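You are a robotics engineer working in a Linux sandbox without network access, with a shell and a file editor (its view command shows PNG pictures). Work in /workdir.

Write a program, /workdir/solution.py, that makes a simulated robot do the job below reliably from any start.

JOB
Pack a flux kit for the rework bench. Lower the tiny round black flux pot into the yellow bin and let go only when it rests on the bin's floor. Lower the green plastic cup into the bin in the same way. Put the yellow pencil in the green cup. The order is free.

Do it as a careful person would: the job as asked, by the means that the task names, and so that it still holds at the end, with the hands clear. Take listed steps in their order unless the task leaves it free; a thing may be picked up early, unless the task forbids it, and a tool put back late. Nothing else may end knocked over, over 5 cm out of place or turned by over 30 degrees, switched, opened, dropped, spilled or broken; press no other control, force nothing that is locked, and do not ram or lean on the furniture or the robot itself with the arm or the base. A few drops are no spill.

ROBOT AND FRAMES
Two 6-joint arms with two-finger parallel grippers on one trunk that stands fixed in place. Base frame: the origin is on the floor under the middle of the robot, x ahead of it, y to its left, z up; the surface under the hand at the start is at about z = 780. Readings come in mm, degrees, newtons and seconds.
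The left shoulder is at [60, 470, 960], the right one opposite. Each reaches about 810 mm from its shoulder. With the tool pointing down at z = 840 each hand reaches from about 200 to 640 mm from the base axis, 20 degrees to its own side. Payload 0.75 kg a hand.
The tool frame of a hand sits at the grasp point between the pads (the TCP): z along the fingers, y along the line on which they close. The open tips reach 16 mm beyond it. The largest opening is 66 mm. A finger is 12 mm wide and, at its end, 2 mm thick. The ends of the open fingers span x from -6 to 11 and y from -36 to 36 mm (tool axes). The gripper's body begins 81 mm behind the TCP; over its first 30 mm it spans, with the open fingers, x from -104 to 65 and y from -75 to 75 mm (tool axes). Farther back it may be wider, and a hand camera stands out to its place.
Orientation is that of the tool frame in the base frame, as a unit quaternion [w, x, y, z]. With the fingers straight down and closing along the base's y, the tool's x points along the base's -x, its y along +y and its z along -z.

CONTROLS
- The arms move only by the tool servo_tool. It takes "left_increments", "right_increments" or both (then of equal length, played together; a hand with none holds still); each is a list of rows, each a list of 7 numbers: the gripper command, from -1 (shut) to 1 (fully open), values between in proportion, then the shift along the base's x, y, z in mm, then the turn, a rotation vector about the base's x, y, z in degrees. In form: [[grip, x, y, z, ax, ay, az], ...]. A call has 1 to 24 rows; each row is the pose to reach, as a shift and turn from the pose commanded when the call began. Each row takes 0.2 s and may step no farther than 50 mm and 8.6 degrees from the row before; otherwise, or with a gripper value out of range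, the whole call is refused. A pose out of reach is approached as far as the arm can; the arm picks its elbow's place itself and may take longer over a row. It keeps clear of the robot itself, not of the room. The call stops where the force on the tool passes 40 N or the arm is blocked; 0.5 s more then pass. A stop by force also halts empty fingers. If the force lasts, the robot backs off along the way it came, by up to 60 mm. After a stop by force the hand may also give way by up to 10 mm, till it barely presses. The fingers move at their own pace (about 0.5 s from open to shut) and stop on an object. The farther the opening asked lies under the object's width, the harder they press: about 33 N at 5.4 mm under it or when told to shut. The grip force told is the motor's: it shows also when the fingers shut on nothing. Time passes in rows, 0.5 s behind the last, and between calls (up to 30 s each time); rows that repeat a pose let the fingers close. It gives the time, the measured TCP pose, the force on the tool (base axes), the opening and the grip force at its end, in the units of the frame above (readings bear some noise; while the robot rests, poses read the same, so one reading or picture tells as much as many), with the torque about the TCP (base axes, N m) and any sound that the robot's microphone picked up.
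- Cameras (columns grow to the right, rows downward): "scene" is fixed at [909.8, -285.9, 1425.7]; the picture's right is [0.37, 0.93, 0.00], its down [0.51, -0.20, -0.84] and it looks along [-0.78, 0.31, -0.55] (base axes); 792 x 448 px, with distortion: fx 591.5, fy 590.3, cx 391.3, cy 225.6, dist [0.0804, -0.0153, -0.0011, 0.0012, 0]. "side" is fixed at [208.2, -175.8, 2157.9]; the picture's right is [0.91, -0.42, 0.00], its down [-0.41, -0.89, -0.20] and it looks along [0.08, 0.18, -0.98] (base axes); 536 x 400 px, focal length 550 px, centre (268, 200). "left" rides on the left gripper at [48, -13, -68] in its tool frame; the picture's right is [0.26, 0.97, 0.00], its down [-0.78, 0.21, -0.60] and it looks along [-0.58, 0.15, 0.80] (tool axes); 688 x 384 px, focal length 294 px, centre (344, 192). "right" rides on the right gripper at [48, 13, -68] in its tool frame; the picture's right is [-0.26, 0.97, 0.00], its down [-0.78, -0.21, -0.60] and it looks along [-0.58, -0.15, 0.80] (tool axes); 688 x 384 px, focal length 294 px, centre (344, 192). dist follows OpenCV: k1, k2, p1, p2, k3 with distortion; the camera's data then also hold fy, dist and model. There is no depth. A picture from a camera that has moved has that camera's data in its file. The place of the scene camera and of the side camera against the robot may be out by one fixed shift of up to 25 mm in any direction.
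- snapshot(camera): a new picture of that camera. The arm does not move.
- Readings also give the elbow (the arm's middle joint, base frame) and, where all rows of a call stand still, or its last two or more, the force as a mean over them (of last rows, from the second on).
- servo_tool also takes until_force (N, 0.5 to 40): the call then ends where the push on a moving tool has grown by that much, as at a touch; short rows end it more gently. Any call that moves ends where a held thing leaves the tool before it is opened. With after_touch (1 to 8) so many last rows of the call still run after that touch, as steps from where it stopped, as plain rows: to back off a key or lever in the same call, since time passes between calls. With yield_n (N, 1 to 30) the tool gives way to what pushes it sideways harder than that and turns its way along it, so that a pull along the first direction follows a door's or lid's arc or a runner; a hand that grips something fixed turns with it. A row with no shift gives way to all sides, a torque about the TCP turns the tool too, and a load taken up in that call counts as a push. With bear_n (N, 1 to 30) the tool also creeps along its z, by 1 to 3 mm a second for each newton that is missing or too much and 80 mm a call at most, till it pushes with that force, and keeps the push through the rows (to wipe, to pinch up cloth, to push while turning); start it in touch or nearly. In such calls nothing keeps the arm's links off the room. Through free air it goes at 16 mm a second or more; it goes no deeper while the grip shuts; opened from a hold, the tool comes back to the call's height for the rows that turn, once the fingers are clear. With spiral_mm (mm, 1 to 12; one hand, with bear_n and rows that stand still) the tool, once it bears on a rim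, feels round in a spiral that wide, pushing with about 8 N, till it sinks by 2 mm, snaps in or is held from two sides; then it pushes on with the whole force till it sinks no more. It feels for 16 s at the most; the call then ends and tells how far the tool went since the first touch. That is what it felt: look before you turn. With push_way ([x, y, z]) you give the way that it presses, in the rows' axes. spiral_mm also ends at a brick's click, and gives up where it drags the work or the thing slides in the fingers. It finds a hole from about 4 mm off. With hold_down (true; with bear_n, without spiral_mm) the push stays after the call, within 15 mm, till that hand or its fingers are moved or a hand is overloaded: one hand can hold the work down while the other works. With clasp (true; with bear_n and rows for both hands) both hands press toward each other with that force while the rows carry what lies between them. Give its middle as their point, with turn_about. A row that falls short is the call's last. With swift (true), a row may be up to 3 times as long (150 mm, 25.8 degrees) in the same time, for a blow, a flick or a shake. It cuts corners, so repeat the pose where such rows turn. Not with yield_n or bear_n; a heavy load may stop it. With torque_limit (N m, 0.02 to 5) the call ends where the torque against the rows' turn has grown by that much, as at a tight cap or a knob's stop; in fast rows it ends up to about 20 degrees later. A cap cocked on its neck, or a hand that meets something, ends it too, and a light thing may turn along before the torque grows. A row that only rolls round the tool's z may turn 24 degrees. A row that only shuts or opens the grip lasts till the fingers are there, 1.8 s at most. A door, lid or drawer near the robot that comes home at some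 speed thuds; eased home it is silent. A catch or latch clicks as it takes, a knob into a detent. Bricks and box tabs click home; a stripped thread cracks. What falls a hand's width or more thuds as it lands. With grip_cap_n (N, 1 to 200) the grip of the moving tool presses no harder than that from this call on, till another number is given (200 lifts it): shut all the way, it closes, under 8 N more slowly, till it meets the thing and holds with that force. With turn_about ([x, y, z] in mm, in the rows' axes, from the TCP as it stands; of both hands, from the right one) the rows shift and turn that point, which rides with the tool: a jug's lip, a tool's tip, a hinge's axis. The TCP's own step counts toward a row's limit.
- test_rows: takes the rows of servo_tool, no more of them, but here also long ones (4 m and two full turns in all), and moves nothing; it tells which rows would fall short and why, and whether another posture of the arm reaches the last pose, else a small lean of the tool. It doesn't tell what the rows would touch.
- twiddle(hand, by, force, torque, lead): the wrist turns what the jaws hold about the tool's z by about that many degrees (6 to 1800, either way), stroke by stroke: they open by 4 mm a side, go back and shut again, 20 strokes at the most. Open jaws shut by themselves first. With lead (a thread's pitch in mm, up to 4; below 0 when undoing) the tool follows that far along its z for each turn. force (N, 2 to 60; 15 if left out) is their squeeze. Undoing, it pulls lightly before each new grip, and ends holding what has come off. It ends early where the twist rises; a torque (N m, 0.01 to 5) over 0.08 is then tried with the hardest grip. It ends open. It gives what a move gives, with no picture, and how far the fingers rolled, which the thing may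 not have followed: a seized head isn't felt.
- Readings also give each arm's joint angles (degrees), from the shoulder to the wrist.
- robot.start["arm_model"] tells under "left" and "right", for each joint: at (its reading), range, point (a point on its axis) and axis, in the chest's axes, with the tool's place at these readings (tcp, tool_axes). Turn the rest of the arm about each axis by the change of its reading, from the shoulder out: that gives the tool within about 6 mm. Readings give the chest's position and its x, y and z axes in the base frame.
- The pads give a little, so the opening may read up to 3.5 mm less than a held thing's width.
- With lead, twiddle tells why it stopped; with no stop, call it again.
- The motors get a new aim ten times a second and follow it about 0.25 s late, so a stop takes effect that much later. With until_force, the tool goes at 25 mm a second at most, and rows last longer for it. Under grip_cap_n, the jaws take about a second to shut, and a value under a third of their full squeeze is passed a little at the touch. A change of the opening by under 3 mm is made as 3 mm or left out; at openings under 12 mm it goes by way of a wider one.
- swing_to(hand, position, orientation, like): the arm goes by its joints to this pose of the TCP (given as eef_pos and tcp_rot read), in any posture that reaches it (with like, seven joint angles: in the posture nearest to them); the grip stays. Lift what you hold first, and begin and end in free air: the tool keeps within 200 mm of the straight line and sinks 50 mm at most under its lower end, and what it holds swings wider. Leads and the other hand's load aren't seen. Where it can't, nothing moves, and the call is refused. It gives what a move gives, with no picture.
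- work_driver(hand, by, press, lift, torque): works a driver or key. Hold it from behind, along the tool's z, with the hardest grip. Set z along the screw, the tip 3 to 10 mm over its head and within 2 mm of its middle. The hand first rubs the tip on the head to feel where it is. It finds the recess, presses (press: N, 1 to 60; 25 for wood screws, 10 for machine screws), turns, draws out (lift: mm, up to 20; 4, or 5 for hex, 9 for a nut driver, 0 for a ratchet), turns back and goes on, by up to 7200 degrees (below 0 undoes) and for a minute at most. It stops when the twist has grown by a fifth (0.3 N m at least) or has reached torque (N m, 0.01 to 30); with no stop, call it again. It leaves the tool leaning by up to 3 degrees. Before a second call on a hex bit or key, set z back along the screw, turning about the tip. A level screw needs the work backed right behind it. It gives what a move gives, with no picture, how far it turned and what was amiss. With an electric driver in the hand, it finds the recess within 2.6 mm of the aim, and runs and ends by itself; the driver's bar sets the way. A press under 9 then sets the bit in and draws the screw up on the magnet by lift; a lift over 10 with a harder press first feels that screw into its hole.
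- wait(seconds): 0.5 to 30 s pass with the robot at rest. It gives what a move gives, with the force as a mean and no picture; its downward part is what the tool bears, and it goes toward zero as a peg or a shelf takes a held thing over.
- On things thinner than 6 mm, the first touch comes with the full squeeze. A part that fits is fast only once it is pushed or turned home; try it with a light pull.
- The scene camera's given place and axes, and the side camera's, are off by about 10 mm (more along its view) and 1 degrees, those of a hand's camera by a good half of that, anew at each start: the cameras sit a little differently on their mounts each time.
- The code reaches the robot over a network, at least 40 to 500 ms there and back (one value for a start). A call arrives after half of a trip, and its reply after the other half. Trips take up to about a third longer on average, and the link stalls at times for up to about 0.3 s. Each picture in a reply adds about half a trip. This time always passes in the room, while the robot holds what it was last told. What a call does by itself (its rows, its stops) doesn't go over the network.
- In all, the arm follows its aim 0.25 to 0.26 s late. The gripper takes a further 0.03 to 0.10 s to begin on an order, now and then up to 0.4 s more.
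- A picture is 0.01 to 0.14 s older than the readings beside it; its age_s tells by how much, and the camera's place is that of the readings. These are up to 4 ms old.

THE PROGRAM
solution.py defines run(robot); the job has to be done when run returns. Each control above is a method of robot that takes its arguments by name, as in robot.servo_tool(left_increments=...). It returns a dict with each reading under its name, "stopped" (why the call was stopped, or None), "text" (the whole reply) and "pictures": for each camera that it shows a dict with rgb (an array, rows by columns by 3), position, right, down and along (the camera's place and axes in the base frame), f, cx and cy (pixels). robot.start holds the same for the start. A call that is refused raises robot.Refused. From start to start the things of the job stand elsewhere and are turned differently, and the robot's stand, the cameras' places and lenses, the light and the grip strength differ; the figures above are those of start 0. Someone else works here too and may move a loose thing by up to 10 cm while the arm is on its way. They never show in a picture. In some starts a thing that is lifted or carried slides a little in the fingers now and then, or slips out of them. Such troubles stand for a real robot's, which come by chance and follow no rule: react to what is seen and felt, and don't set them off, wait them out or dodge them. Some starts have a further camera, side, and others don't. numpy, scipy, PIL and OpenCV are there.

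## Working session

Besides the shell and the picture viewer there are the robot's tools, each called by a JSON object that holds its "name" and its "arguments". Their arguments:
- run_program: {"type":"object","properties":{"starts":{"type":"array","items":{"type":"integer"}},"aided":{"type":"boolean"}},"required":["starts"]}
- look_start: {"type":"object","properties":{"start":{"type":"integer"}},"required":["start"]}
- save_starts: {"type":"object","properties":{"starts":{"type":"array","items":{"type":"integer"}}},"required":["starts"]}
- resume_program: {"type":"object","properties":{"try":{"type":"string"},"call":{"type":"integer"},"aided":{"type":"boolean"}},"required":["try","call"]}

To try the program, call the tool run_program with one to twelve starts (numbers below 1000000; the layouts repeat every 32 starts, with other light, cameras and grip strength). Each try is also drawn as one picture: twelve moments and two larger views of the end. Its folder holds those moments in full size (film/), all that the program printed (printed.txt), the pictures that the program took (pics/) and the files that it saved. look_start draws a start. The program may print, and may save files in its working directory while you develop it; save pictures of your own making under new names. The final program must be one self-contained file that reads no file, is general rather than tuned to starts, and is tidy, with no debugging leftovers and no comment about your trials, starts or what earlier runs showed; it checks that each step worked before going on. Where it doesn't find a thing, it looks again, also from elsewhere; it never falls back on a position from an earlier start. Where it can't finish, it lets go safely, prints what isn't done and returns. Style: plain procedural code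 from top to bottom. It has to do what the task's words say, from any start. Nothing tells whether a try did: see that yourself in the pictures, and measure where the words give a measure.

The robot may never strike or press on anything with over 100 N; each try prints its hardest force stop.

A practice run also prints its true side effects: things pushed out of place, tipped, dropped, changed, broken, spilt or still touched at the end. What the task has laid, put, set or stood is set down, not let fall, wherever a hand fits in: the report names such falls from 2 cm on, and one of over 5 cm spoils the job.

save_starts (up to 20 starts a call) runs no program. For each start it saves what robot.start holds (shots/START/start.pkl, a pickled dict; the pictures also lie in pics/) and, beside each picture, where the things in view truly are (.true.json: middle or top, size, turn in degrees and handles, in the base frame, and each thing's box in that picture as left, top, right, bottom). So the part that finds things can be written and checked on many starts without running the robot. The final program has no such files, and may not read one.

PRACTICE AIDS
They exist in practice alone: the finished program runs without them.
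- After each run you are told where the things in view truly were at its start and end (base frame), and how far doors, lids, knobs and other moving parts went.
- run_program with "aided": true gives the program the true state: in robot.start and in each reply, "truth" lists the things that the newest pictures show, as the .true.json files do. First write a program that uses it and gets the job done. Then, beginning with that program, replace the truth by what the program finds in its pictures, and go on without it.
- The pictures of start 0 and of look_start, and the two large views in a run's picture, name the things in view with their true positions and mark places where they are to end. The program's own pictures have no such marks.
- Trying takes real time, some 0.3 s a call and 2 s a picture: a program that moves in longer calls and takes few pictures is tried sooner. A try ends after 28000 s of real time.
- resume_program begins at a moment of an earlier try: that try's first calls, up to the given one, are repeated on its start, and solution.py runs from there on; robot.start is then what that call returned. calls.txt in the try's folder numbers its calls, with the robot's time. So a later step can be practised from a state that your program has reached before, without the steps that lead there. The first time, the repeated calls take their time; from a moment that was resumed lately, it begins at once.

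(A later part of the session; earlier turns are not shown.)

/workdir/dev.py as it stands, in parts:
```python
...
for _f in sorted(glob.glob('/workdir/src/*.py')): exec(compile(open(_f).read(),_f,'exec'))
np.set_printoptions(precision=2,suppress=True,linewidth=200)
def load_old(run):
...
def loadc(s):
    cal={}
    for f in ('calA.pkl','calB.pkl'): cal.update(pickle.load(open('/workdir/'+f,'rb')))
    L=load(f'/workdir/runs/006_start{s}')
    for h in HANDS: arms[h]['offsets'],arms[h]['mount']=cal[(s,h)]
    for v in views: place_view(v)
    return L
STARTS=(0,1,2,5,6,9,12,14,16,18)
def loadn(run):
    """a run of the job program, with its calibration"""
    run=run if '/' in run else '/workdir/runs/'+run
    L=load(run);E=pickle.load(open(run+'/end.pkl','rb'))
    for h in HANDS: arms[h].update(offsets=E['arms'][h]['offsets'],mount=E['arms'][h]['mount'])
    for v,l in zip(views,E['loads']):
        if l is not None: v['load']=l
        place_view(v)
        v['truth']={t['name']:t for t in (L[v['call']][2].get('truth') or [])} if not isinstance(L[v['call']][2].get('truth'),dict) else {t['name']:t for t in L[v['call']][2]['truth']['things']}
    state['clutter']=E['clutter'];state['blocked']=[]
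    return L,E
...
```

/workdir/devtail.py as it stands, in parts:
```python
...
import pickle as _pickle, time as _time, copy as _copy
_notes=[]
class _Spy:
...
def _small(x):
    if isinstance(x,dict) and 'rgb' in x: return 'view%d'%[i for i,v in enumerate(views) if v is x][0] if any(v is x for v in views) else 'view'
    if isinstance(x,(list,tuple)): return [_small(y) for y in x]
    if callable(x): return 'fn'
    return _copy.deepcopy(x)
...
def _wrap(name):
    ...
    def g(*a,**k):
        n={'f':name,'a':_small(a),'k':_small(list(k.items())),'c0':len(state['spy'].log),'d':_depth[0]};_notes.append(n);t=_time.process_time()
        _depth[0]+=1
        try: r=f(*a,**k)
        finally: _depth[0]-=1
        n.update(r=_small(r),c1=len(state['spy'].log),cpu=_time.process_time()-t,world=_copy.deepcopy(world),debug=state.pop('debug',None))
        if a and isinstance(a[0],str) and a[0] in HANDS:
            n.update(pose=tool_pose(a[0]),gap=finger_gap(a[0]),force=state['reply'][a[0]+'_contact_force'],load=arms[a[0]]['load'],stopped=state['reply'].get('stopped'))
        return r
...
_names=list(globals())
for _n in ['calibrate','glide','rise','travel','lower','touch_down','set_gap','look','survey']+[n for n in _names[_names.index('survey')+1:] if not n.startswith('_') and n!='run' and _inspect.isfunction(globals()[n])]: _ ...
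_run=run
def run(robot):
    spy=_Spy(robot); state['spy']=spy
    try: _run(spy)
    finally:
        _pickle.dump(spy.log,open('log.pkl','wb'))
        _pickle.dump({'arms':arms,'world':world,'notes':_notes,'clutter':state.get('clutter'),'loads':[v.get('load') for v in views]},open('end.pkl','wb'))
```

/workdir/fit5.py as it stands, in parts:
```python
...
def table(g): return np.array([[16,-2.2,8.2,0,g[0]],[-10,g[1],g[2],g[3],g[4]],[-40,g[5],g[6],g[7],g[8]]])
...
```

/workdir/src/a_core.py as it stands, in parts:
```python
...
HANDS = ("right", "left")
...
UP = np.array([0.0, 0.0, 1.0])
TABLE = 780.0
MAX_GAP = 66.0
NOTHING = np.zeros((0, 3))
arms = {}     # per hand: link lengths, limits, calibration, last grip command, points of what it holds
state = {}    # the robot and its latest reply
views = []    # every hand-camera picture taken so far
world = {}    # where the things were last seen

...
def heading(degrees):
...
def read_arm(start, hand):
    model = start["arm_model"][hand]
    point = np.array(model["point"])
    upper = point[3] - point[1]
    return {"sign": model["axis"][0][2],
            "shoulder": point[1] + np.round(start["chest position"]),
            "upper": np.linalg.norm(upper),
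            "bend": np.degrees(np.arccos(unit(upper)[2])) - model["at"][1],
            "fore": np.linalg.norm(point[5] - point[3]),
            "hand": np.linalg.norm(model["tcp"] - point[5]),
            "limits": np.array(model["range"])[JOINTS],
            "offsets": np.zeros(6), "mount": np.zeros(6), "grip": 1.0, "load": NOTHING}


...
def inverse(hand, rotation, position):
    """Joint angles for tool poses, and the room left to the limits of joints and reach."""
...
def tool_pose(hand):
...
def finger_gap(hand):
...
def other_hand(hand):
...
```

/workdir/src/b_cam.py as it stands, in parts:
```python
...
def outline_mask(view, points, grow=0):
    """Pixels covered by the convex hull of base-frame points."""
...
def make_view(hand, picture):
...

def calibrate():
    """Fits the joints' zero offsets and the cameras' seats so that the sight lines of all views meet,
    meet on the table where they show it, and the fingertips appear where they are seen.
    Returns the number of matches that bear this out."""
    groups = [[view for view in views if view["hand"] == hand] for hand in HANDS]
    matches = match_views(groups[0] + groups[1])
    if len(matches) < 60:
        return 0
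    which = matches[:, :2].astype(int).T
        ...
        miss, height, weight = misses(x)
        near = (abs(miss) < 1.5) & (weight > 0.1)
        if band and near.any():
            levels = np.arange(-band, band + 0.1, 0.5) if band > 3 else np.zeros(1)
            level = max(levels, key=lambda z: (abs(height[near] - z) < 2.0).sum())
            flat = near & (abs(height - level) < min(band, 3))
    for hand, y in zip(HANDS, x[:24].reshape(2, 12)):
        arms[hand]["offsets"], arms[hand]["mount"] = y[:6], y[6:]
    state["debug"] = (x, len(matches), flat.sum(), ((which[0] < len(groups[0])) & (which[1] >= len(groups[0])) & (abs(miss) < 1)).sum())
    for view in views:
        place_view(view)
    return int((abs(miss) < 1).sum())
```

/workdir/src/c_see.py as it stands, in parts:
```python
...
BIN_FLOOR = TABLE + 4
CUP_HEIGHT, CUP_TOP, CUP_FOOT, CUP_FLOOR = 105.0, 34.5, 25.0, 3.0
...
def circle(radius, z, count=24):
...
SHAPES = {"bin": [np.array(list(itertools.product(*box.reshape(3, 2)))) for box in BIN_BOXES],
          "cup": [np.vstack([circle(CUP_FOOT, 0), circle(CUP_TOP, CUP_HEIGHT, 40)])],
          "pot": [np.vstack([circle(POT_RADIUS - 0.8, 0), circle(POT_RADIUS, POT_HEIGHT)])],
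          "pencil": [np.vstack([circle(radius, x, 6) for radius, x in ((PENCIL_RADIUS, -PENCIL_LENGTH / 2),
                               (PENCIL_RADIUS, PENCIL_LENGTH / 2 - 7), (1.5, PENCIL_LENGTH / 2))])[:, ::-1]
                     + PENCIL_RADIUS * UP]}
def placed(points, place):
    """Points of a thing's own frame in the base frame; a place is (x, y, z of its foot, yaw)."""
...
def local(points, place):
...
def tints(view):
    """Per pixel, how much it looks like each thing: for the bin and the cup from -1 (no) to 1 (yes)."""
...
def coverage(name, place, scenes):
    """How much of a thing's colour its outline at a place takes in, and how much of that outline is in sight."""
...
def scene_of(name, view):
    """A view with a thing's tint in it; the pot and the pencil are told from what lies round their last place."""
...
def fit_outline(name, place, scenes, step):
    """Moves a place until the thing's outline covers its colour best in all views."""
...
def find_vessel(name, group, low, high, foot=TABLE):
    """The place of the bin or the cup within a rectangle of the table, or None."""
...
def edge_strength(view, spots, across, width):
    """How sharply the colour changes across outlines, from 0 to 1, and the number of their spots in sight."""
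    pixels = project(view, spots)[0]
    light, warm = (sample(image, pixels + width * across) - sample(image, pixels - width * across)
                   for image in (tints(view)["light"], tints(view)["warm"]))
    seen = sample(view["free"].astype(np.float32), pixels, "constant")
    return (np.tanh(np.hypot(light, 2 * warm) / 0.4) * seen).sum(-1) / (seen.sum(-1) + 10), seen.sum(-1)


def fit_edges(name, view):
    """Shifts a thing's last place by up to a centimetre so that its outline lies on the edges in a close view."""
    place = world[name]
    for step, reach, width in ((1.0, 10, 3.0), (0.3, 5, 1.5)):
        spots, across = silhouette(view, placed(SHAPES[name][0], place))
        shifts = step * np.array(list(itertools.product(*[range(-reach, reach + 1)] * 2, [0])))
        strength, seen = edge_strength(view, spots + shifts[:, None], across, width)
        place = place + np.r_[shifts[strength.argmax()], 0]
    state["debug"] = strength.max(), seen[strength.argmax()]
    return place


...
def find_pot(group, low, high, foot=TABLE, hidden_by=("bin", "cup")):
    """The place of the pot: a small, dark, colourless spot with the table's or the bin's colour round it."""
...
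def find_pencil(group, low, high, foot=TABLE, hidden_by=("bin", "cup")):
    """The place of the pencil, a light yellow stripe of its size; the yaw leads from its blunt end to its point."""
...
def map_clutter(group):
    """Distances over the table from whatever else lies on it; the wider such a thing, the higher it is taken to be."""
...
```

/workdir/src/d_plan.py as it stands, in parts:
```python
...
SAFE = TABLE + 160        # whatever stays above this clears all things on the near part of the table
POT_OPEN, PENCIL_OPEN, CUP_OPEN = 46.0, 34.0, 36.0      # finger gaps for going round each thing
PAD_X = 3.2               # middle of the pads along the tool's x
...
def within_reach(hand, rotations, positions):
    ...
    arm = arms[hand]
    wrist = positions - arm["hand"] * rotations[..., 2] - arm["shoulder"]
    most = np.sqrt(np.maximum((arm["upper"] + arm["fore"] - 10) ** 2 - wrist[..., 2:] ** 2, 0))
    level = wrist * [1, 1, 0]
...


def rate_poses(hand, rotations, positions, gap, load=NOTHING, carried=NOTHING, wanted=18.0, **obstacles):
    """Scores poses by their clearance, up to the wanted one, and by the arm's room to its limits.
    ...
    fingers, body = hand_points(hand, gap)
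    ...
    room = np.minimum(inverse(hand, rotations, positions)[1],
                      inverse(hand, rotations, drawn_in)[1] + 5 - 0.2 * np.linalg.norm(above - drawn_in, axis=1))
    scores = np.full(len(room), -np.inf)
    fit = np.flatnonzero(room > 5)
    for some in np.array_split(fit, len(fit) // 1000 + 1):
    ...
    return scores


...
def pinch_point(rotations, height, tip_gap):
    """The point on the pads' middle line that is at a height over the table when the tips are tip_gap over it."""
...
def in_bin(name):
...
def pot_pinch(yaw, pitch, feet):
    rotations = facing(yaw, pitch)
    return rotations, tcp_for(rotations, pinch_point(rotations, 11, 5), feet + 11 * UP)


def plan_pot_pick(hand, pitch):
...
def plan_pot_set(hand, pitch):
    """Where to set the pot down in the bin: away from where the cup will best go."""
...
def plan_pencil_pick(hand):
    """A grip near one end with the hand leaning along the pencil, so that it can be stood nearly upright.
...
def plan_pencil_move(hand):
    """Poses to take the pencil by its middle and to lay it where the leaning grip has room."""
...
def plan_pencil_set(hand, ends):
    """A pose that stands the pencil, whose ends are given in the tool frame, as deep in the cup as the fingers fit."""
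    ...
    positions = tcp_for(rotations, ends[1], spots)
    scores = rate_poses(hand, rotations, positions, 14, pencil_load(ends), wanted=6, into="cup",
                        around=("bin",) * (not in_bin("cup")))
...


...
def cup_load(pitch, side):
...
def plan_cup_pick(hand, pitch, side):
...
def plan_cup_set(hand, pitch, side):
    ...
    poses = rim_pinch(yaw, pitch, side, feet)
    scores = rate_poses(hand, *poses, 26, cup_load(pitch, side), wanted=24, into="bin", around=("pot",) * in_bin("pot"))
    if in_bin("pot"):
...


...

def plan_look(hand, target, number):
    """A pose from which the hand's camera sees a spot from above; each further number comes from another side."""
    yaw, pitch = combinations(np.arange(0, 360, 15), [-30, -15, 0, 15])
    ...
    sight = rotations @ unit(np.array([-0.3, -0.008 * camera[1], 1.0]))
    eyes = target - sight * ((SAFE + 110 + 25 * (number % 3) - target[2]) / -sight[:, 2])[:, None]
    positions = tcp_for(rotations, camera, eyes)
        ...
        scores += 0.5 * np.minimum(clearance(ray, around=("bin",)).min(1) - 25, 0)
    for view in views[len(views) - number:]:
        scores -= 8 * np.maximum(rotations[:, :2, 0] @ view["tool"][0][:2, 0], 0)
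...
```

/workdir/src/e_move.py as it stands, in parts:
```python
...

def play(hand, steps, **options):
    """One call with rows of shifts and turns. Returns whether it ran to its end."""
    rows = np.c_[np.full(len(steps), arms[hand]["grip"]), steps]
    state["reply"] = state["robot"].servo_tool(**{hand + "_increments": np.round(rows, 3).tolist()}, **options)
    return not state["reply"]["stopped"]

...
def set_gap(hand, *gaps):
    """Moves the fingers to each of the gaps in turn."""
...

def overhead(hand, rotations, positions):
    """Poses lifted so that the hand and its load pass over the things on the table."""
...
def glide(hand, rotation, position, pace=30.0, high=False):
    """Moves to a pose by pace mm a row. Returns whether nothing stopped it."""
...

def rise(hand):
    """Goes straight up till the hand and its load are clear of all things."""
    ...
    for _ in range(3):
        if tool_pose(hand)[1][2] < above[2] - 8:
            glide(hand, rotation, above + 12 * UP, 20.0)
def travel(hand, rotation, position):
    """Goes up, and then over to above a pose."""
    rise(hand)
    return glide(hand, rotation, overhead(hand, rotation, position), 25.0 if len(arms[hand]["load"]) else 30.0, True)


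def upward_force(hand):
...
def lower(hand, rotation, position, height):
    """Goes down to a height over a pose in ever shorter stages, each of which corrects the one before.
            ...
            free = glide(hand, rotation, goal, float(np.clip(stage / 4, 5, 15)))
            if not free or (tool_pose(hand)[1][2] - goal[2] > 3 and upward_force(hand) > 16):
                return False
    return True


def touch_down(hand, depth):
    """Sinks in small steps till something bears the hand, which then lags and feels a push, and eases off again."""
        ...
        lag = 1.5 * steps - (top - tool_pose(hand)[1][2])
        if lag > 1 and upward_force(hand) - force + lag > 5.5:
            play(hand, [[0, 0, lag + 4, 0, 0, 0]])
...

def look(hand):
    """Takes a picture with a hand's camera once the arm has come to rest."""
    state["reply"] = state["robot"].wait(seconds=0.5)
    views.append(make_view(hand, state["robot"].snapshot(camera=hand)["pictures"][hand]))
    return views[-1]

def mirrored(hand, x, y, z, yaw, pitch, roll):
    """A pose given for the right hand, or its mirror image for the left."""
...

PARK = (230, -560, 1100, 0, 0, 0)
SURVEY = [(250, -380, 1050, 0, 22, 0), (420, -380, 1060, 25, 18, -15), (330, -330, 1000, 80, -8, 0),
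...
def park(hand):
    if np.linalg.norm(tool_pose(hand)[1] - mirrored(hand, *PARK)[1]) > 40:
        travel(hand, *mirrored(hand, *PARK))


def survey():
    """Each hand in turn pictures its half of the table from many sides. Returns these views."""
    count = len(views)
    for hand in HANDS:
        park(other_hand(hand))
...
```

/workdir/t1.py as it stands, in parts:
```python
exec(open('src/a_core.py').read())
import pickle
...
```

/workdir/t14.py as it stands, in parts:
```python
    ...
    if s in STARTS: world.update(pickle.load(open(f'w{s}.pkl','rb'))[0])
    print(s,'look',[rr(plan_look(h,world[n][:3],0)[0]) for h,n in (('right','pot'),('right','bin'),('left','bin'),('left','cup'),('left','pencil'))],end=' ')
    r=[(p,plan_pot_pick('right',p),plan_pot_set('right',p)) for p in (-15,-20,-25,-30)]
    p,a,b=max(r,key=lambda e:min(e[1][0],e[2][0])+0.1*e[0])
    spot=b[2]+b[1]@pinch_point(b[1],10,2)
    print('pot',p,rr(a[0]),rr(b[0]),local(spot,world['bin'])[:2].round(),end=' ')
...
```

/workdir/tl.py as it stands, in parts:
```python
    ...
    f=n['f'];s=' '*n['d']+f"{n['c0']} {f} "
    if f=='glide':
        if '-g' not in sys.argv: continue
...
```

```bash
cd /workdir && python - <<'EOF'
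import re
def edit(p,*pairs):
    s=open(p).read()
    for a,b in pairs:
        assert a in s,(p,a)
        s=s.replace(a,b)
    open(p,'w').write(s)
edit('src/a_core.py',("views = []    # every hand-camera picture taken so far\n",""))
edit('src/b_cam.py',("def calibrate():","def calibrate(views):"),
 ('''    state["debug"] = (x, len(matches), flat.sum(), ((which[0] < len(groups[0])) & (which[1] >= len(groups[0])) & (abs(miss) < 1)).sum())\n''',''))
edit('src/c_see.py',('''    """Shifts a thing's last place by up to a centimetre so that its outline lies on the edges in a close view."""
    place = world[name]
''','''    """Shifts a place by up to a centimetre so that the thing's outline lies on the edges in a close view.
    Returns None where no sharp outline with the thing's colour in it is there."""
'''),("def fit_edges(name, view):","def fit_edges(name, place, view):"),
('''    state["debug"] = strength.max(), seen[strength.argmax()]
    return place
''','''    found, seen = coverage(name, place, [scene_of(name, view)])
    state["debug"] = strength.max(), found / max(seen, 1), place - world[name]
    return place if strength.max() > 0.45 and found > -0.2 * seen else None


def bin_has_moved(view):
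    """Whether much more yellow lies within the bin's outline at another place than at its last one."""
    scenes = [(view, np.maximum(tint, 0), free) for _, tint, free in [scene_of("bin", view)]]
    before = coverage("bin", world["bin"], scenes)[0]
    after = coverage("bin", fit_outline("bin", world["bin"], scenes, 30.0), scenes)[0]
    state["debug"] = before, after
    return after > 1.07 * before + 100


def pencil_in_cup(view):
    """Whether something of the pencil's colour shows within the cup's rim."""
    rim = placed(circle(CUP_TOP - 4, CUP_HEIGHT), world["cup"])
    opening = outline_mask(view, rim) & view["free"]
    state["debug"] = (tints(view)["warm"][opening] > 0.5).mean(), np.percentile(tints(view)["warm"][opening], [50, 90, 97])
    return opening.any() and (tints(view)["warm"][opening] > 0.5).mean() > 0.015
'''),("        strength, seen = edge_strength(","        strength = edge_strength("),
('''from 0 to 1, and the number of their spots in sight."""''','''from 0 to 1."""'''),
("/ (seen.sum(-1) + 10), seen.sum(-1)","/ (seen.sum(-1) + 10)"))
edit('src/d_plan.py',('POT_OPEN, PENCIL_OPEN, CUP_OPEN = 46.0, 34.0, 36.0      # finger gaps for going round each thing','OPEN = {"pot": 46.0, "pencil": 34.0, "cup": 36.0}       # finger gaps for going round each thing\nLOOSE = {"pot": 36.0, "pencil": 15.0, "cup": 24.0}      # and for letting it go'),
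 ("POT_OPEN",'OPEN["pot"]'),("PENCIL_OPEN",'OPEN["pencil"]'),("CUP_OPEN",'OPEN["cup"]'),
 ("pinch_point(rotations, 11, 5), feet + 11 * UP","pinch_point(rotations, 14, 8.5), feet + 14 * UP"),
 ('arm["fore"] - 10)','arm["fore"] - 16)'),("room > 5)","room > 8)"),
 ("inverse(hand, rotations, drawn_in)[1] + 5 -","inverse(hand, rotations, drawn_in)[1] + 6 -"),
 ('rotations, positions, 14, pencil_load','rotations, positions, LOOSE["pencil"], pencil_load'),
 ('rate_poses(hand, *poses, 26, cup_load(pitch, side), wanted=24, into="bin", around=("pot",) * in_bin("pot"))','rate_poses(hand, *poses, LOOSE["cup"], cup_load(pitch, side), wanted=24, into="bin",\n                        around=("pot",) * in_bin("pot"))'),
 ('def plan_look(hand, target, number):','def plan_look(hand, target, earlier):'),
 ('from above; each further number comes from another side."""','from above, from another side than in the earlier views."""'),
 ("(number % 3)","(len(earlier) % 3)"),("for view in views[len(views) - number:]:","for view in earlier:"))
edit('src/e_move.py',
('''    state["reply"] = state["robot"].servo_tool(**{hand + "_increments": np.round(rows, 3).tolist()}, **options)
''','''    try:
        state["reply"] = state["robot"].servo_tool(**{hand + "_increments": np.round(rows, 3).tolist()})
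    except state["robot"].Refused:
        return False
'''),("def play(hand, steps, **options):","def play(hand, steps):"),
('''    """Goes up, and then over to above a pose."""
    rise(hand)
    return glide(hand, rotation, overhead(hand, rotation, position), 25.0 if len(arms[hand]["load"]) else 30.0, True)
''','''    """Goes up, and then over to above a pose. Returns False where it is stopped twice or loses its load."""
    for pace in (25.0 if arms[hand]["holds"] else 30.0, 15.0):
        rise(hand)
        if has_lost(hand):
            break
        if glide(hand, rotation, overhead(hand, rotation, position), pace, True):
            return not has_lost(hand)
    return False
'''),
('''def overhead(''','''def has_lost(hand):
    """Whether the fingers are no longer held apart by the thing that the hand should hold."""
    name = arms[hand]["holds"]
    return name is not None and not HELD[name][0] < finger_gap(hand) < HELD[name][1]


def overhead('''),
('''def play(''','''HELD = {"pot": (14.0, 24.0), "pencil": (3.0, 9.5), "cup": (0.7, 12.0)}      # finger gaps that each thing leaves


def play('''),
("        if tool_pose(hand)[1][2] < above[2] - 8:","        if tool_pose(hand)[1][2] < above[2] - 8 and not has_lost(hand):") if False else ("def rise(hand):","def rise(hand):"),
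('''            if not free or (tool_pose(hand)[1][2] - goal[2] > 3 and upward_force(hand) > 16):
                return False
''','''            if has_lost(hand):
                return False
            if not free or (tool_pose(hand)[1][2] - goal[2] > 3 and upward_force(hand) > 15):
                state["blocked"].append((hand, rotation, position))
                return False
'''),
("def touch_down(hand, depth):","def touch_down(hand, depth, firmness):"),
("if lag > 1 and upward_force(hand) - force + lag > 5.5:","if lag > firmness / 3 and upward_force(hand) - force + lag > firmness:"),
('''    views.append(make_view(hand, state["robot"].snapshot(camera=hand)["pictures"][hand]))
    return views[-1]''','''    return make_view(hand, state["robot"].snapshot(camera=hand)["pictures"][hand])'''),
("PARK = (230, -560, 1100, 0, 0, 0)","PARK = (280, -470, 1120, 80, -35, 0)      # out of the other arm's way, with the bin in sight"),
('''    if np.linalg.norm(tool_pose(hand)[1] - mirrored(hand, *PARK)[1]) > 40:
        travel(hand, *mirrored(hand, *PARK))
''','''    rotation, position = mirrored(hand, *PARK)
    if np.linalg.norm(tool_pose(hand)[1] - position) > 40:
        travel(hand, tool_pose(hand)[0] if arms[hand]["holds"] else rotation, position)
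'''),
('''    count = len(views)
''','''    views = []
'''),("            look(hand)\n    return views[count:]","            views.append(look(hand))\n    return views"))
edit('src/a_core.py',('"grip": 1.0, "load": NOTHING}','"grip": 1.0, "holds": None, "load": NOTHING}'))
EOF
cat > src/f_job.py <<'EOF'


# ---------------------------------------------------------------- keeping track of the things

AREA = np.array([[210.0, -540.0], [640.0, 540.0]])


def find(name, views, low, high):
    """Looks for a thing in views, on the table and in the bin, and notes its place. Returns whether it is there."""
    low, high = np.maximum(low, AREA[0]), np.minimum(high, AREA[1])
    if name in ("bin", "cup"):
        place = find_vessel(name, views, low, high)
    elif name == "pencil":
        place = find_pencil(views, low, high)
    else:
        place = find_pot(views, low, high)
        if place is None and "bin" in world:
            place = find_pot(views, low, high, BIN_FLOOR, ("cup",))
    if place is not None:
        note(name, place)
    return place is not None


def note(name, place):
    world[name] = np.array(place, float)
    world[name][2] = BIN_FLOOR if name in ("pot", "cup") and in_bin(name) else TABLE


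def look_at(name, earlier, hands=HANDS):
    """A view of a thing's last place from above, by the hand that gets the best one."""
    target = np.r_[np.clip(world[name][:2], *AREA), TABLE]
    plans = {hand: plan_look(hand, target, earlier) for hand in hands}
    hand = max(hands, key=lambda hand: plans[hand][0])
    park(other_hand(hand))
    if np.isfinite(plans[hand][0]):
        travel(hand, *plans[hand][1:])
    return look(hand)


def locate(name, hands=HANDS):
    """Finds a thing anew near its last place, from up to three sides. Returns the view that settled it, or None."""
    views = []
    while name in world and len(views) < 3:
        views.append(look_at(name, views, hands))
        middle = np.clip(world[name][:2], *AREA)
        if (name != "bin" or len(views) == 3) and find(name, views, middle - 140, middle + 140):
            return views[-1]
    return None


def search(name):
    """Finds a thing near its last place, or else anywhere on the table. Returns whether it was found."""
    if locate(name) is not None:
        return True
    views = survey()
    for other in ("bin", "cup"):
        find(other, views, *AREA)
    if find(name, views, *AREA) and locate(name) is not None:
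        return True
    world.pop(name, None)
    return False


def check_bin(hand):
    """The idle hand looks from its rest whether the bin has been moved, and if so finds it and the pot in it anew.
    Returns whether it stands where it stood."""
    idle = other_hand(hand)
    park(idle)
    if not bin_has_moved(look(idle)):
        return True
    before, inside = world["bin"], [name for name in ("pot", "cup") if in_bin(name) and name != arms[hand]["holds"]]
    locate("bin", (idle,) if arms[hand]["holds"] else HANDS)
    for name in inside:
        world[name][:3] = placed(local(world[name][:3], before), world["bin"])
        locate(name, (idle,) if arms[hand]["holds"] else HANDS)
    park(idle)
    return False


# ---------------------------------------------------------------- taking and setting down

def approach(hand, name, rotation, position, heights):
    """Goes down towards a thing and looks at it from two heights. Returns the position, corrected by what was seen,
    or None where the thing isn't there any more or the way is blocked."""
    if not travel(hand, rotation, position):
        return None
    for height, most in zip(heights, (12, 5)):
        if not lower(hand, rotation, position, height):
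            return None
        place = fit_edges(name, world[name], look(hand))
        if place is None:
            return None
        shift = place[:3] - world[name][:3]
        if name == "pencil":
            shift -= heading(place[3]) * (shift @ heading(place[3]))
        if np.linalg.norm(shift) > most:
            return None
        world[name][:3] += shift
        position = position + shift
    return position


def take(hand, name, rotation, position):
    """Grips a thing and lifts it. Returns whether the hand holds it."""
    set_gap(hand, OPEN[name])
    position = approach(hand, name, rotation, position, (50, 28))
    if position is None or not lower(hand, rotation, position, 6 if name == "pencil" else 0):
        return False
    set_gap(hand, {"pot": 28, "pencil": 15, "cup": 14}[name])
    if name == "pencil" and not touch_down(hand, 12, 5.5):
        return False
    set_gap(hand, 0)
    rotation, position = tool_pose(hand)
    load = (placed(SHAPES[name][0], world[name]) - position) @ rotation
    arms[hand].update(holds=name, load=load)
    if has_lost(hand):
        return False
    rise(hand)
    look(hand)
    return not has_lost(hand)


def let_go(hand):
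    """Opens the fingers, notes where that leaves the thing, and draws the hand up and clear."""
    name = arms[hand]["holds"]
    if name:
        rotation, position = tool_pose(hand)
        note(name, np.r_[position + rotation @ arms[hand]["load"].mean(0), world[name][3]])
        set_gap(hand, LOOSE[name])
    arms[hand].update(holds=None, load=NOTHING)
    rise(hand)
    set_gap(hand, MAX_GAP)


def set_down(hand, rotation, position):
    """Lowers what the hand holds from above a pose, and lets go only once it is felt to rest there."""
    margin = 18 if arms[hand]["holds"] == "cup" else 9
    look(hand)
    if not (lower(hand, rotation, position, margin) and touch_down(hand, margin + 12, 9)) or has_lost(hand):
        return False
    look(hand)
    let_go(hand)
    return True


def set_in_bin(hand, plan):
    """Carries what the hand holds over the bin and sets it down there; plan tells the best spot as things stand."""
    for _ in range(4):
        score, rotation, position = plan()
        if np.isinf(score) or not travel(hand, rotation, position):
            break
        if check_bin(hand) and set_down(hand, rotation, position):
            return True
    return False


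def give_up(hand, pose=None):
    """Frees the hand after a failed step: what it still holds goes back to the pose it was taken at."""
    if arms[hand]["holds"] and not has_lost(hand) and travel(hand, *pose):
        if lower(hand, *pose, 18):
            touch_down(hand, 30, 9)
    let_go(hand)
    return False


# ---------------------------------------------------------------- the steps of the job

def pack_pot():
    options = list(itertools.product(HANDS, (-15, -22, -30)))
    picks = [plan_pot_pick(*option) for option in options]
    scores = [min(pick[0], plan_pot_set(*option)[0]) + 0.1 * option[1] if np.isfinite(pick[0]) else -np.inf
              for option, pick in zip(options, picks)]
    (hand, pitch), (_, *pose) = options[np.argmax(scores)], picks[np.argmax(scores)]
    if np.isinf(max(scores)) or not check_bin(hand):
        return False
    if not (take(hand, "pot", *pose) and set_in_bin(hand, lambda: plan_pot_set(hand, pitch))):
        return give_up(hand, pose)
    return locate("pot") is not None and in_bin("pot")


def move_pencil():
    """Lays the pencil where there is room for the leaning grip."""
    plans = {hand: plan_pencil_move(hand) for hand in HANDS}
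    hand = max(HANDS, key=lambda hand: plans[hand][0])
    score, pick, lay = plans[hand]
    if np.isinf(score) or not check_bin(hand):
        return False
    if not (take(hand, "pencil", *pick) and travel(hand, *lay) and set_down(hand, *lay)):
        give_up(hand, pick)
    return False


def pack_pencil():
    plans = {hand: plan_pencil_pick(hand) for hand in HANDS}
    hand = max(HANDS, key=lambda hand: plans[hand][0] + min(plan_look(hand, world["cup"][:3], [])[0] - 22, 0))
    score, *pose = plans[hand]
    if score < 18:
        return move_pencil()
    if not check_bin(hand):
        return False
    if not take(hand, "pencil", *pose):
        return give_up(hand, pose)
    ends = np.array([arms[hand]["load"][:6].mean(0), arms[hand]["load"][-6:].mean(0)]) * [1, 0, 1]
    ends = ends[np.argsort(np.linalg.norm(ends, axis=1))]
    for _ in range(4):
        score, rotation, position = plan_pencil_set(hand, ends)
        position = approach(hand, "cup", rotation, position, (108, 45)) if np.isfinite(score) else None
        if position is not None and lower(hand, rotation, position, 0):
            let_go(hand)
            return see_pencil_in_cup()
        if has_lost(hand) or np.isinf(score) or locate("cup", (hand,)) is None:
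            break
    return give_up(hand, pose)


def see_pencil_in_cup():
    views = []
    while len(views) < 3:
        views.append(look_at("cup", views))
        if find("cup", views, world["cup"][:2] - 140, world["cup"][:2] + 140) and pencil_in_cup(views[-1]):
            return True
    return False


def pack_cup():
    options = list(itertools.product(HANDS, (0, -15, -30, -40), (1, -1)))
    picks = [plan_cup_pick(*option) for option in options]
    for plan in (plan_cup_set, plan_cup_move):
        scores = [min(pick[0], plan(*option)[0]) + 0.1 * option[1] if np.isfinite(pick[0]) else -np.inf
                  for option, pick in zip(options, picks)]
        if max(scores) > 10:
            break
    option, (_, *pose) = options[np.argmax(scores)], picks[np.argmax(scores)]
    hand = option[0]
    if np.isinf(max(scores)) or not check_bin(hand):
        return False
    if not take(hand, "cup", *pose):
        return give_up(hand, pose)
    if plan is plan_cup_move:
        spot = plan(*option)[1:]
        if not (travel(hand, *spot) and set_down(hand, *spot)):
            give_up(hand, pose)
        return False
    if not set_in_bin(hand, lambda: plan(*option)):
        return give_up(hand, pose)
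    return locate("cup") is not None and in_bin("cup")


def run(robot):
    state.update(robot=robot, reply=robot.start, blocked=[])
    arms.update({hand: read_arm(robot.start, hand) for hand in HANDS})
    views = survey()
    calibrate(views)
    for name in ("bin", "cup", "pot", "pencil"):
        find(name, views, *AREA)
    map_clutter(views)
    for step, needs in ((pack_pot, ["pot"]), (pack_pencil, ["cup", "pencil"]), (pack_cup, ["cup"])):
        for _ in range(6):
            if not all(search(name) for name in needs):
                print("Not found:", needs)
                break
            if step():
                break
        else:
            print("Not done:", needs)
    print("end", see_pencil_in_cup())
    for hand in HANDS:
        park(hand)
EOF
python - <<'EOF'
s=open('/workdir/devtail.py').read()
s=s.replace("""    if isinstance(x,dict) and 'rgb' in x: return 'view%d'%[i for i,v in enumerate(views) if v is x][0] if any(v is x for v in views) else 'view'""","""    if isinstance(x,dict) and 'rgb' in x: return 'view%d'%x.setdefault('n',len(_seen)) if 'n' in x or not _seen.append(0) else ''""")
s=s.replace("_notes=[]","_notes=[];_seen=[]").replace("x.setdefault('n',len(_seen))","x.setdefault('n',len(_seen)-1)")
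s=s.replace(",'loads':[v.get('load') for v in views]","")
s=s.replace("'look','survey']+","'look','survey','fit_edges','bin_has_moved','pencil_in_cup']+[n for n in _names if n.startswith('plan_') and n!='plan_look']+").replace("and n!='run' and","and n not in('run','note') and")
s=s.replace("if a and isinstance(a[0],str) and a[0] in HANDS:","if a and isinstance(a[0],str) and a[0] in HANDS and not name.startswith('plan_'):")
open('/workdir/devtail.py','w').write(s)
s=open('/workdir/dev.py').read()
s=s.replace("np.set_printoptions","views=[]\nnp.set_printoptions",1).replace("""    for v,l in zip(views,E['loads']):
        if l is not None: v['load']=l
""","""    for v in views:
""")
open('/workdir/dev.py','w').write(s)
s=open('/workdir/tl.py').read()
s=s.replace("    if f=='glide':","    if f.startswith('plan_') and '-p' not in sys.argv: continue\n    if f in('look','travel','look_at','set_gap','lower') and '-b' in sys.argv and n['r'] is not False: continue\n    if f=='glide':")
open('/workdir/tl.py','w').write(s)
s=open('/workdir/t14.py').read()
s=s.replace("world[n][:3],0)","world[n][:3],[])").replace("pinch_point(b[1],10,2)","pinch_point(b[1],14,8.5)").replace("(-15,-20,-25,-30)","(-15,-22,-30)")
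open('/workdir/t14.py','w').write(s)
EOF
./build.sh && python t14.py
```

```text
0 look [29, 28, 28, 29, 29] pot -15 28 27 [-32.   4.] | pencil -1 [-85, -50, 0] move 25 [95, -15, 0] [316. 344. 798.] | r (-15, -1) -1 28 | l (-30, 1) 29 23 mv (-30, 1) 19 [259. 129. 881.] 4
1 look [30, 28, 24, 29, 30] pot -15 29 27 [-32.   4.] | pencil 28 [-124, -50, 0] | r (-40, 1) 28 27 | l (-40, 1) 29 20 mv (-30, 1) 18 [477.  29. 881.] 3
2 look [29, 28, 25, 29, 30] pot -15 28 27 [-32.   4.] | pencil 28 [-94, -50, 0] | r (-30, 1) 26 26 | l (-40, -1) 28 26 mv (-30, -1) 9 [476.  80. 881.] 3
3 look [29, 28, 23, 29, 29] pot -15 28 28 [-32.   4.] | pencil 25 [-123, -50, 0] | r (-40, 1) 27 27 | l (-30, 1) 29 12 mv (-15, 1) 23 [325.  53. 881.] 3
4 look [29, 28, 25, 29, 29] pot -22 28 27 [-44. -16.] | pencil 24 [-54, -40, 0] | r (-40, 1) 12 24 | l (-40, -1) 29 28 mv (-30, 1) 7 [473. 149. 881.] 2
5 look [29, 28, 24, 29, 29] pot -15 28 28 [-32.   4.] | pencil 24 [-44, 40, 0] | r (-30, 1) 28 28 | l (-40, 1) 29 20 mv (-30, 1) 16 [468.  56. 881.] 4
6 look [29, 28, 26, 29, 29] pot -22 28 28 [ 44. -16.] | pencil 10 [-67, 35, 0] move 19 [113, -30, 0] [309. 300. 798.] | r (-40, 1) 28 28 | l (-30, 1) 28 24 mv (-30, 1) 19 [477.  -4. 881.] 4
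7 look [29, 28, 24, 29, 29] pot -15 28 28 [ 32. -16.] | pencil 27 [-128, -50, 0] | r (-40, 1) 27 27 | l (-40, 1) 29 19 mv (-30, -1) 11 [409. 116. 881.] 3
8 look [29, 28, 24, 29, 29] pot -22 28 28 [-44.   4.] | pencil -1 [-36, -50, 0] move 26 [-36, 0, 0] [471. 277. 796.] | r (-40, 1) 26 26 | l (-40, 1) 29 18 mv (-30, -1) 11 [437.  80. 881.] 4
9 look [29, 28, 24, 29, 29] pot -15 28 28 [ 32. -16.] | pencil 28 [-108, -50, 0] | r (0, -1) -1 28 | l (-40, 1) 30 20 mv (-30, 1) 18 [324. 109. 881.] 3
10 look [29, 28, 26, 29, 30] pot -15 28 27 [ 32. -16.] | pencil 28 [-145, -50, 0] | r (-15, 1) 25 28 | l (-40, -1) 29 22 mv (-30, -1) 18 [373.  56. 881.] 2
11 look [29, 28, 28, 29, 29] pot -15 28 27 [32.  4.] | pencil 24 [-138, -50, 0] | r (-40, 1) 27 20 | l (-15, 1) 29 28 mv (-30, 1) 10 [548.  49. 881.] 2
12 look [29, 28, 23, 29, 29] pot -15 28 28 [-32. -16.] | pencil 25 [12, -50, 0] | r (-15, -1) -1 28 | l (0, 1) 30 -1 mv (-30, 1) 22 [397.  33. 881.] 3
13 look [29, 28, 24, 29, 29] pot -15 28 28 [ 32. -16.] | pencil 27 [-163, -50, 0] | r (-40, 1) 26 27 | l (-40, 1) 29 17 mv (0, -1) 20 [302.  74. 879.] 2
14 look [29, 28, 28, 29, 30] pot -15 28 26 [ 32. -16.] | pencil 27 [100, -50, 0] | r (-15, 1) -1 28 | l (-30, -1) 29 28 mv (-30, 1) 7 [475. 149. 881.] 2
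15 look [29, 28, 22, 29, 29] pot -22 28 29 [44.  4.] | pencil -1 [-2, -50, 0] move 26 [-2, 0, 0] [487. 117. 796.] | r (-30, 1) 26 23 | l (-40, -1) 29 11 mv (-30, -1) 23 [337.  16. 881.] 3
16 look [29, 28, 28, 29, 29] pot -22 29 27 [ 44. -16.] | pencil 24 [-59, -50, 0] | r (-15, -1) -1 27 | l (-15, 1) 28 26 mv (-30, -1) 4 [386. 216. 881.] 2
17 look [30, 28, 28, 29, 29] pot -15 29 27 [ 32. -16.] | pencil 14 [-31, 40, 0] move 26 [-31, 0, 0] [305. 302. 796.] | r (-15, 1) -1 28 | l (-15, -1) 28 28 mv (0, 1) -1 [ 286. -407.  879.] 3
18 look [29, 28, 24, 29, 29] pot -22 28 28 [-44.   4.] | pencil -1 [-121, -50, 0] move 25 [59, 0, 0] [540. 203. 796.] | r (-15, -1) -1 28 | l (-40, 1) 30 21 mv (0, 1) 11 [394. 139. 879.] 3
19 look [29, 28, 25, 29, 30] pot -15 28 28 [-32.   4.] | pencil 24 [9, -50, 0] | r (-40, 1) 28 27 | l (-40, 1) 29 20 mv (-30, 1) 15 [509.  29. 881.] 2
```

```bash
cd /workdir && ls && wc -l src/* && cat build.sh && cat src/a_core.py
```

```text
a.txt
b.txt
ba.py
ba2.py
bak
build.sh
cal0.pkl
calA.pkl
calB.pkl
camerr.py
col.pkl
dev.py
devtail.py
ev.py
fing.pkl
fit1.py
fit2.py
fit3.py
fit4.py
fit5.py
geo.py
head.py
kin.py
lag.py
mont.py
pics
runs
shots
show.py
solution.py
src
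start0
summ.py
t1.py
t10.py
t11.py
t12.py
t13.py
t14.py
t15.py
t16.py
t17.py
t18.py
t2.py
t3.py
t4.py
t5.py
t6.py
t7.py
t8.py
t9.py
tl.py
tr.py
v
w0.pkl
w1.pkl
w12.pkl
w14.pkl
w16.pkl
w18.pkl
w2.pkl
w5.pkl
w6.pkl
w9.pkl
  117 src/a_core.py
  163 src/b_cam.py
  283 src/c_see.py
  256 src/d_plan.py
  161 src/e_move.py
  268 src/f_job.py
 1248 total
#!/bin/sh
cd /workdir; cat src/*.py > solution.py; [ "$1" = final ] || cat devtail.py >> solution.py; python -c "import solution"
"""Pack a flux kit: flux pot and green cup into the yellow bin, pencil into the cup.

Units are mm and degrees, in the base frame. A pose is a pair (rotation matrix, position).
"""
import itertools

import cv2
import numpy as np
from scipy.ndimage import map_coordinates, percentile_filter
from scipy.optimize import least_squares, minimize
from scipy.spatial.transform import Rotation

HANDS = ("right", "left")
JOINTS = [0, 1, 3, 4, 5, 6]          # the six real joints among the seven that are read
UP = np.array([0.0, 0.0, 1.0])
TABLE = 780.0
MAX_GAP = 66.0
NOTHING = np.zeros((0, 3))

arms = {}     # per hand: link lengths, limits, calibration, last grip command, points of what it holds
state = {}    # the robot and its latest reply
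world = {}    # where the things were last seen


# ---------------------------------------------------------------- kinematics

def turn(axis, degrees):
    """Rotation matrices about the x, y or z axis; degrees may be an array."""
    vector = np.radians(np.asarray(degrees, float))[..., None] * np.eye(3)["xyz".index(axis)]
    return Rotation.from_rotvec(vector.reshape(-1, 3)).as_matrix().reshape(vector.shape + (3,))


def facing(yaw, pitch=0.0, roll=0.0):
    """Tool orientation: fingers down, leaning back by pitch about the closing line, turned by yaw."""
    return turn("z", yaw) @ turn("y", pitch) @ turn("x", roll) @ np.diag([-1.0, 1.0, -1.0])


def unit(vector):
    return vector / np.linalg.norm(vector, axis=-1, keepdims=True)


def heading(degrees):
    return turn("z", degrees)[..., 0]


def read_arm(start, hand):
    model = start["arm_model"][hand]
    point = np.array(model["point"])
    upper = point[3] - point[1]
    return {"sign": model["axis"][0][2],
            "shoulder": point[1] + np.round(start["chest position"]),
            "upper": np.linalg.norm(upper),
            "bend": np.degrees(np.arccos(unit(upper)[2])) - model["at"][1],
            "fore": np.linalg.norm(point[5] - point[3]),
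            "hand": np.linalg.norm(model["tcp"] - point[5]),
            "limits": np.array(model["range"])[JOINTS],
            "offsets": np.zeros(6), "mount": np.zeros(6), "grip": 1.0, "holds": None, "load": NOTHING}


def forward(hand, joints):
    """Tool poses for joint angles."""
    arm, q = arms[hand], np.moveaxis(np.asarray(joints, float), -1, 0)
    plane = turn("z", arm["sign"] * q[0])
    upper = plane @ turn("y", q[1] + arm["bend"])
    fore = plane @ turn("y", q[1] + q[2] - 90)
    tool = fore @ turn("x", arm["sign"] * q[3]) @ turn("y", q[4]) @ turn("x", arm["sign"] * q[5]) @ turn("y", 90)
    return tool, (arm["shoulder"] + arm["upper"] * upper[..., 2] + arm["fore"] * fore[..., 0]
                  + arm["hand"] * tool[..., 2])


def inverse(hand, rotation, position):
    """Joint angles for tool poses, and the room left to the limits of joints and reach."""
    arm = arms[hand]
    wrist = position - arm["hand"] * rotation[..., 2] - arm["shoulder"]
    span, a, b = np.linalg.norm(wrist, axis=-1), arm["upper"], arm["fore"]
    azimuth = np.degrees(np.arctan2(wrist[..., 1], wrist[..., 0]))
    lean = np.degrees(np.arccos(wrist[..., 2] / span)
                      - np.arccos(np.clip((a * a + span ** 2 - b * b) / (2 * a * span), -1, 1)))
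    fold = np.degrees(np.arccos(np.clip((span ** 2 - a * a - b * b) / (2 * a * b), -1, 1)))
    fore = turn("z", azimuth) @ turn("y", lean + fold - 90)
    m = np.swapaxes(fore, -1, -2) @ rotation @ turn("y", -90)
    joints = np.stack([arm["sign"] * azimuth, lean - arm["bend"], fold + arm["bend"],
                       arm["sign"] * np.degrees(np.arctan2(m[..., 1, 0], -m[..., 2, 0])),
                       np.degrees(np.arccos(np.clip(m[..., 0, 0], -1, 1))),
                       arm["sign"] * np.degrees(np.arctan2(m[..., 0, 1], m[..., 0, 2]))], -1)
    read = joints - arm["offsets"]
    room = np.minimum(read - arm["limits"][:, 0], arm["limits"][:, 1] - read).min(-1)
    return joints, np.minimum.reduce([room, joints[..., 4] - 15, (a + b - span) / 2])


def corrected(hand, joints, rotation, position, offsets):
    """Poses reckoned from the motors, moved to where the joints' zero offsets truly put them."""
    told_rotation, told_position = forward(hand, joints)
    true_rotation, true_position = forward(hand, joints + offsets)
    change = true_rotation @ np.swapaxes(told_rotation, -1, -2)
    return change @ rotation, true_position + np.einsum("...ij,...j->...i", change, position - told_position)


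def read_joints(hand):
    return np.array(state["reply"][hand + "_joint angles"])[JOINTS]


def read_pose(hand):
    w, x, y, z = state["reply"][hand + "_tcp_rot"]
    return Rotation.from_quat([x, y, z, w]).as_matrix(), np.array(state["reply"][hand + "_eef_pos"])


def tool_pose(hand):
    return corrected(hand, read_joints(hand), *read_pose(hand), arms[hand]["offsets"])


def finger_gap(hand):
    return state["reply"][hand + "_finger_gap"]


def other_hand(hand):
    return HANDS[hand == "right"]
```

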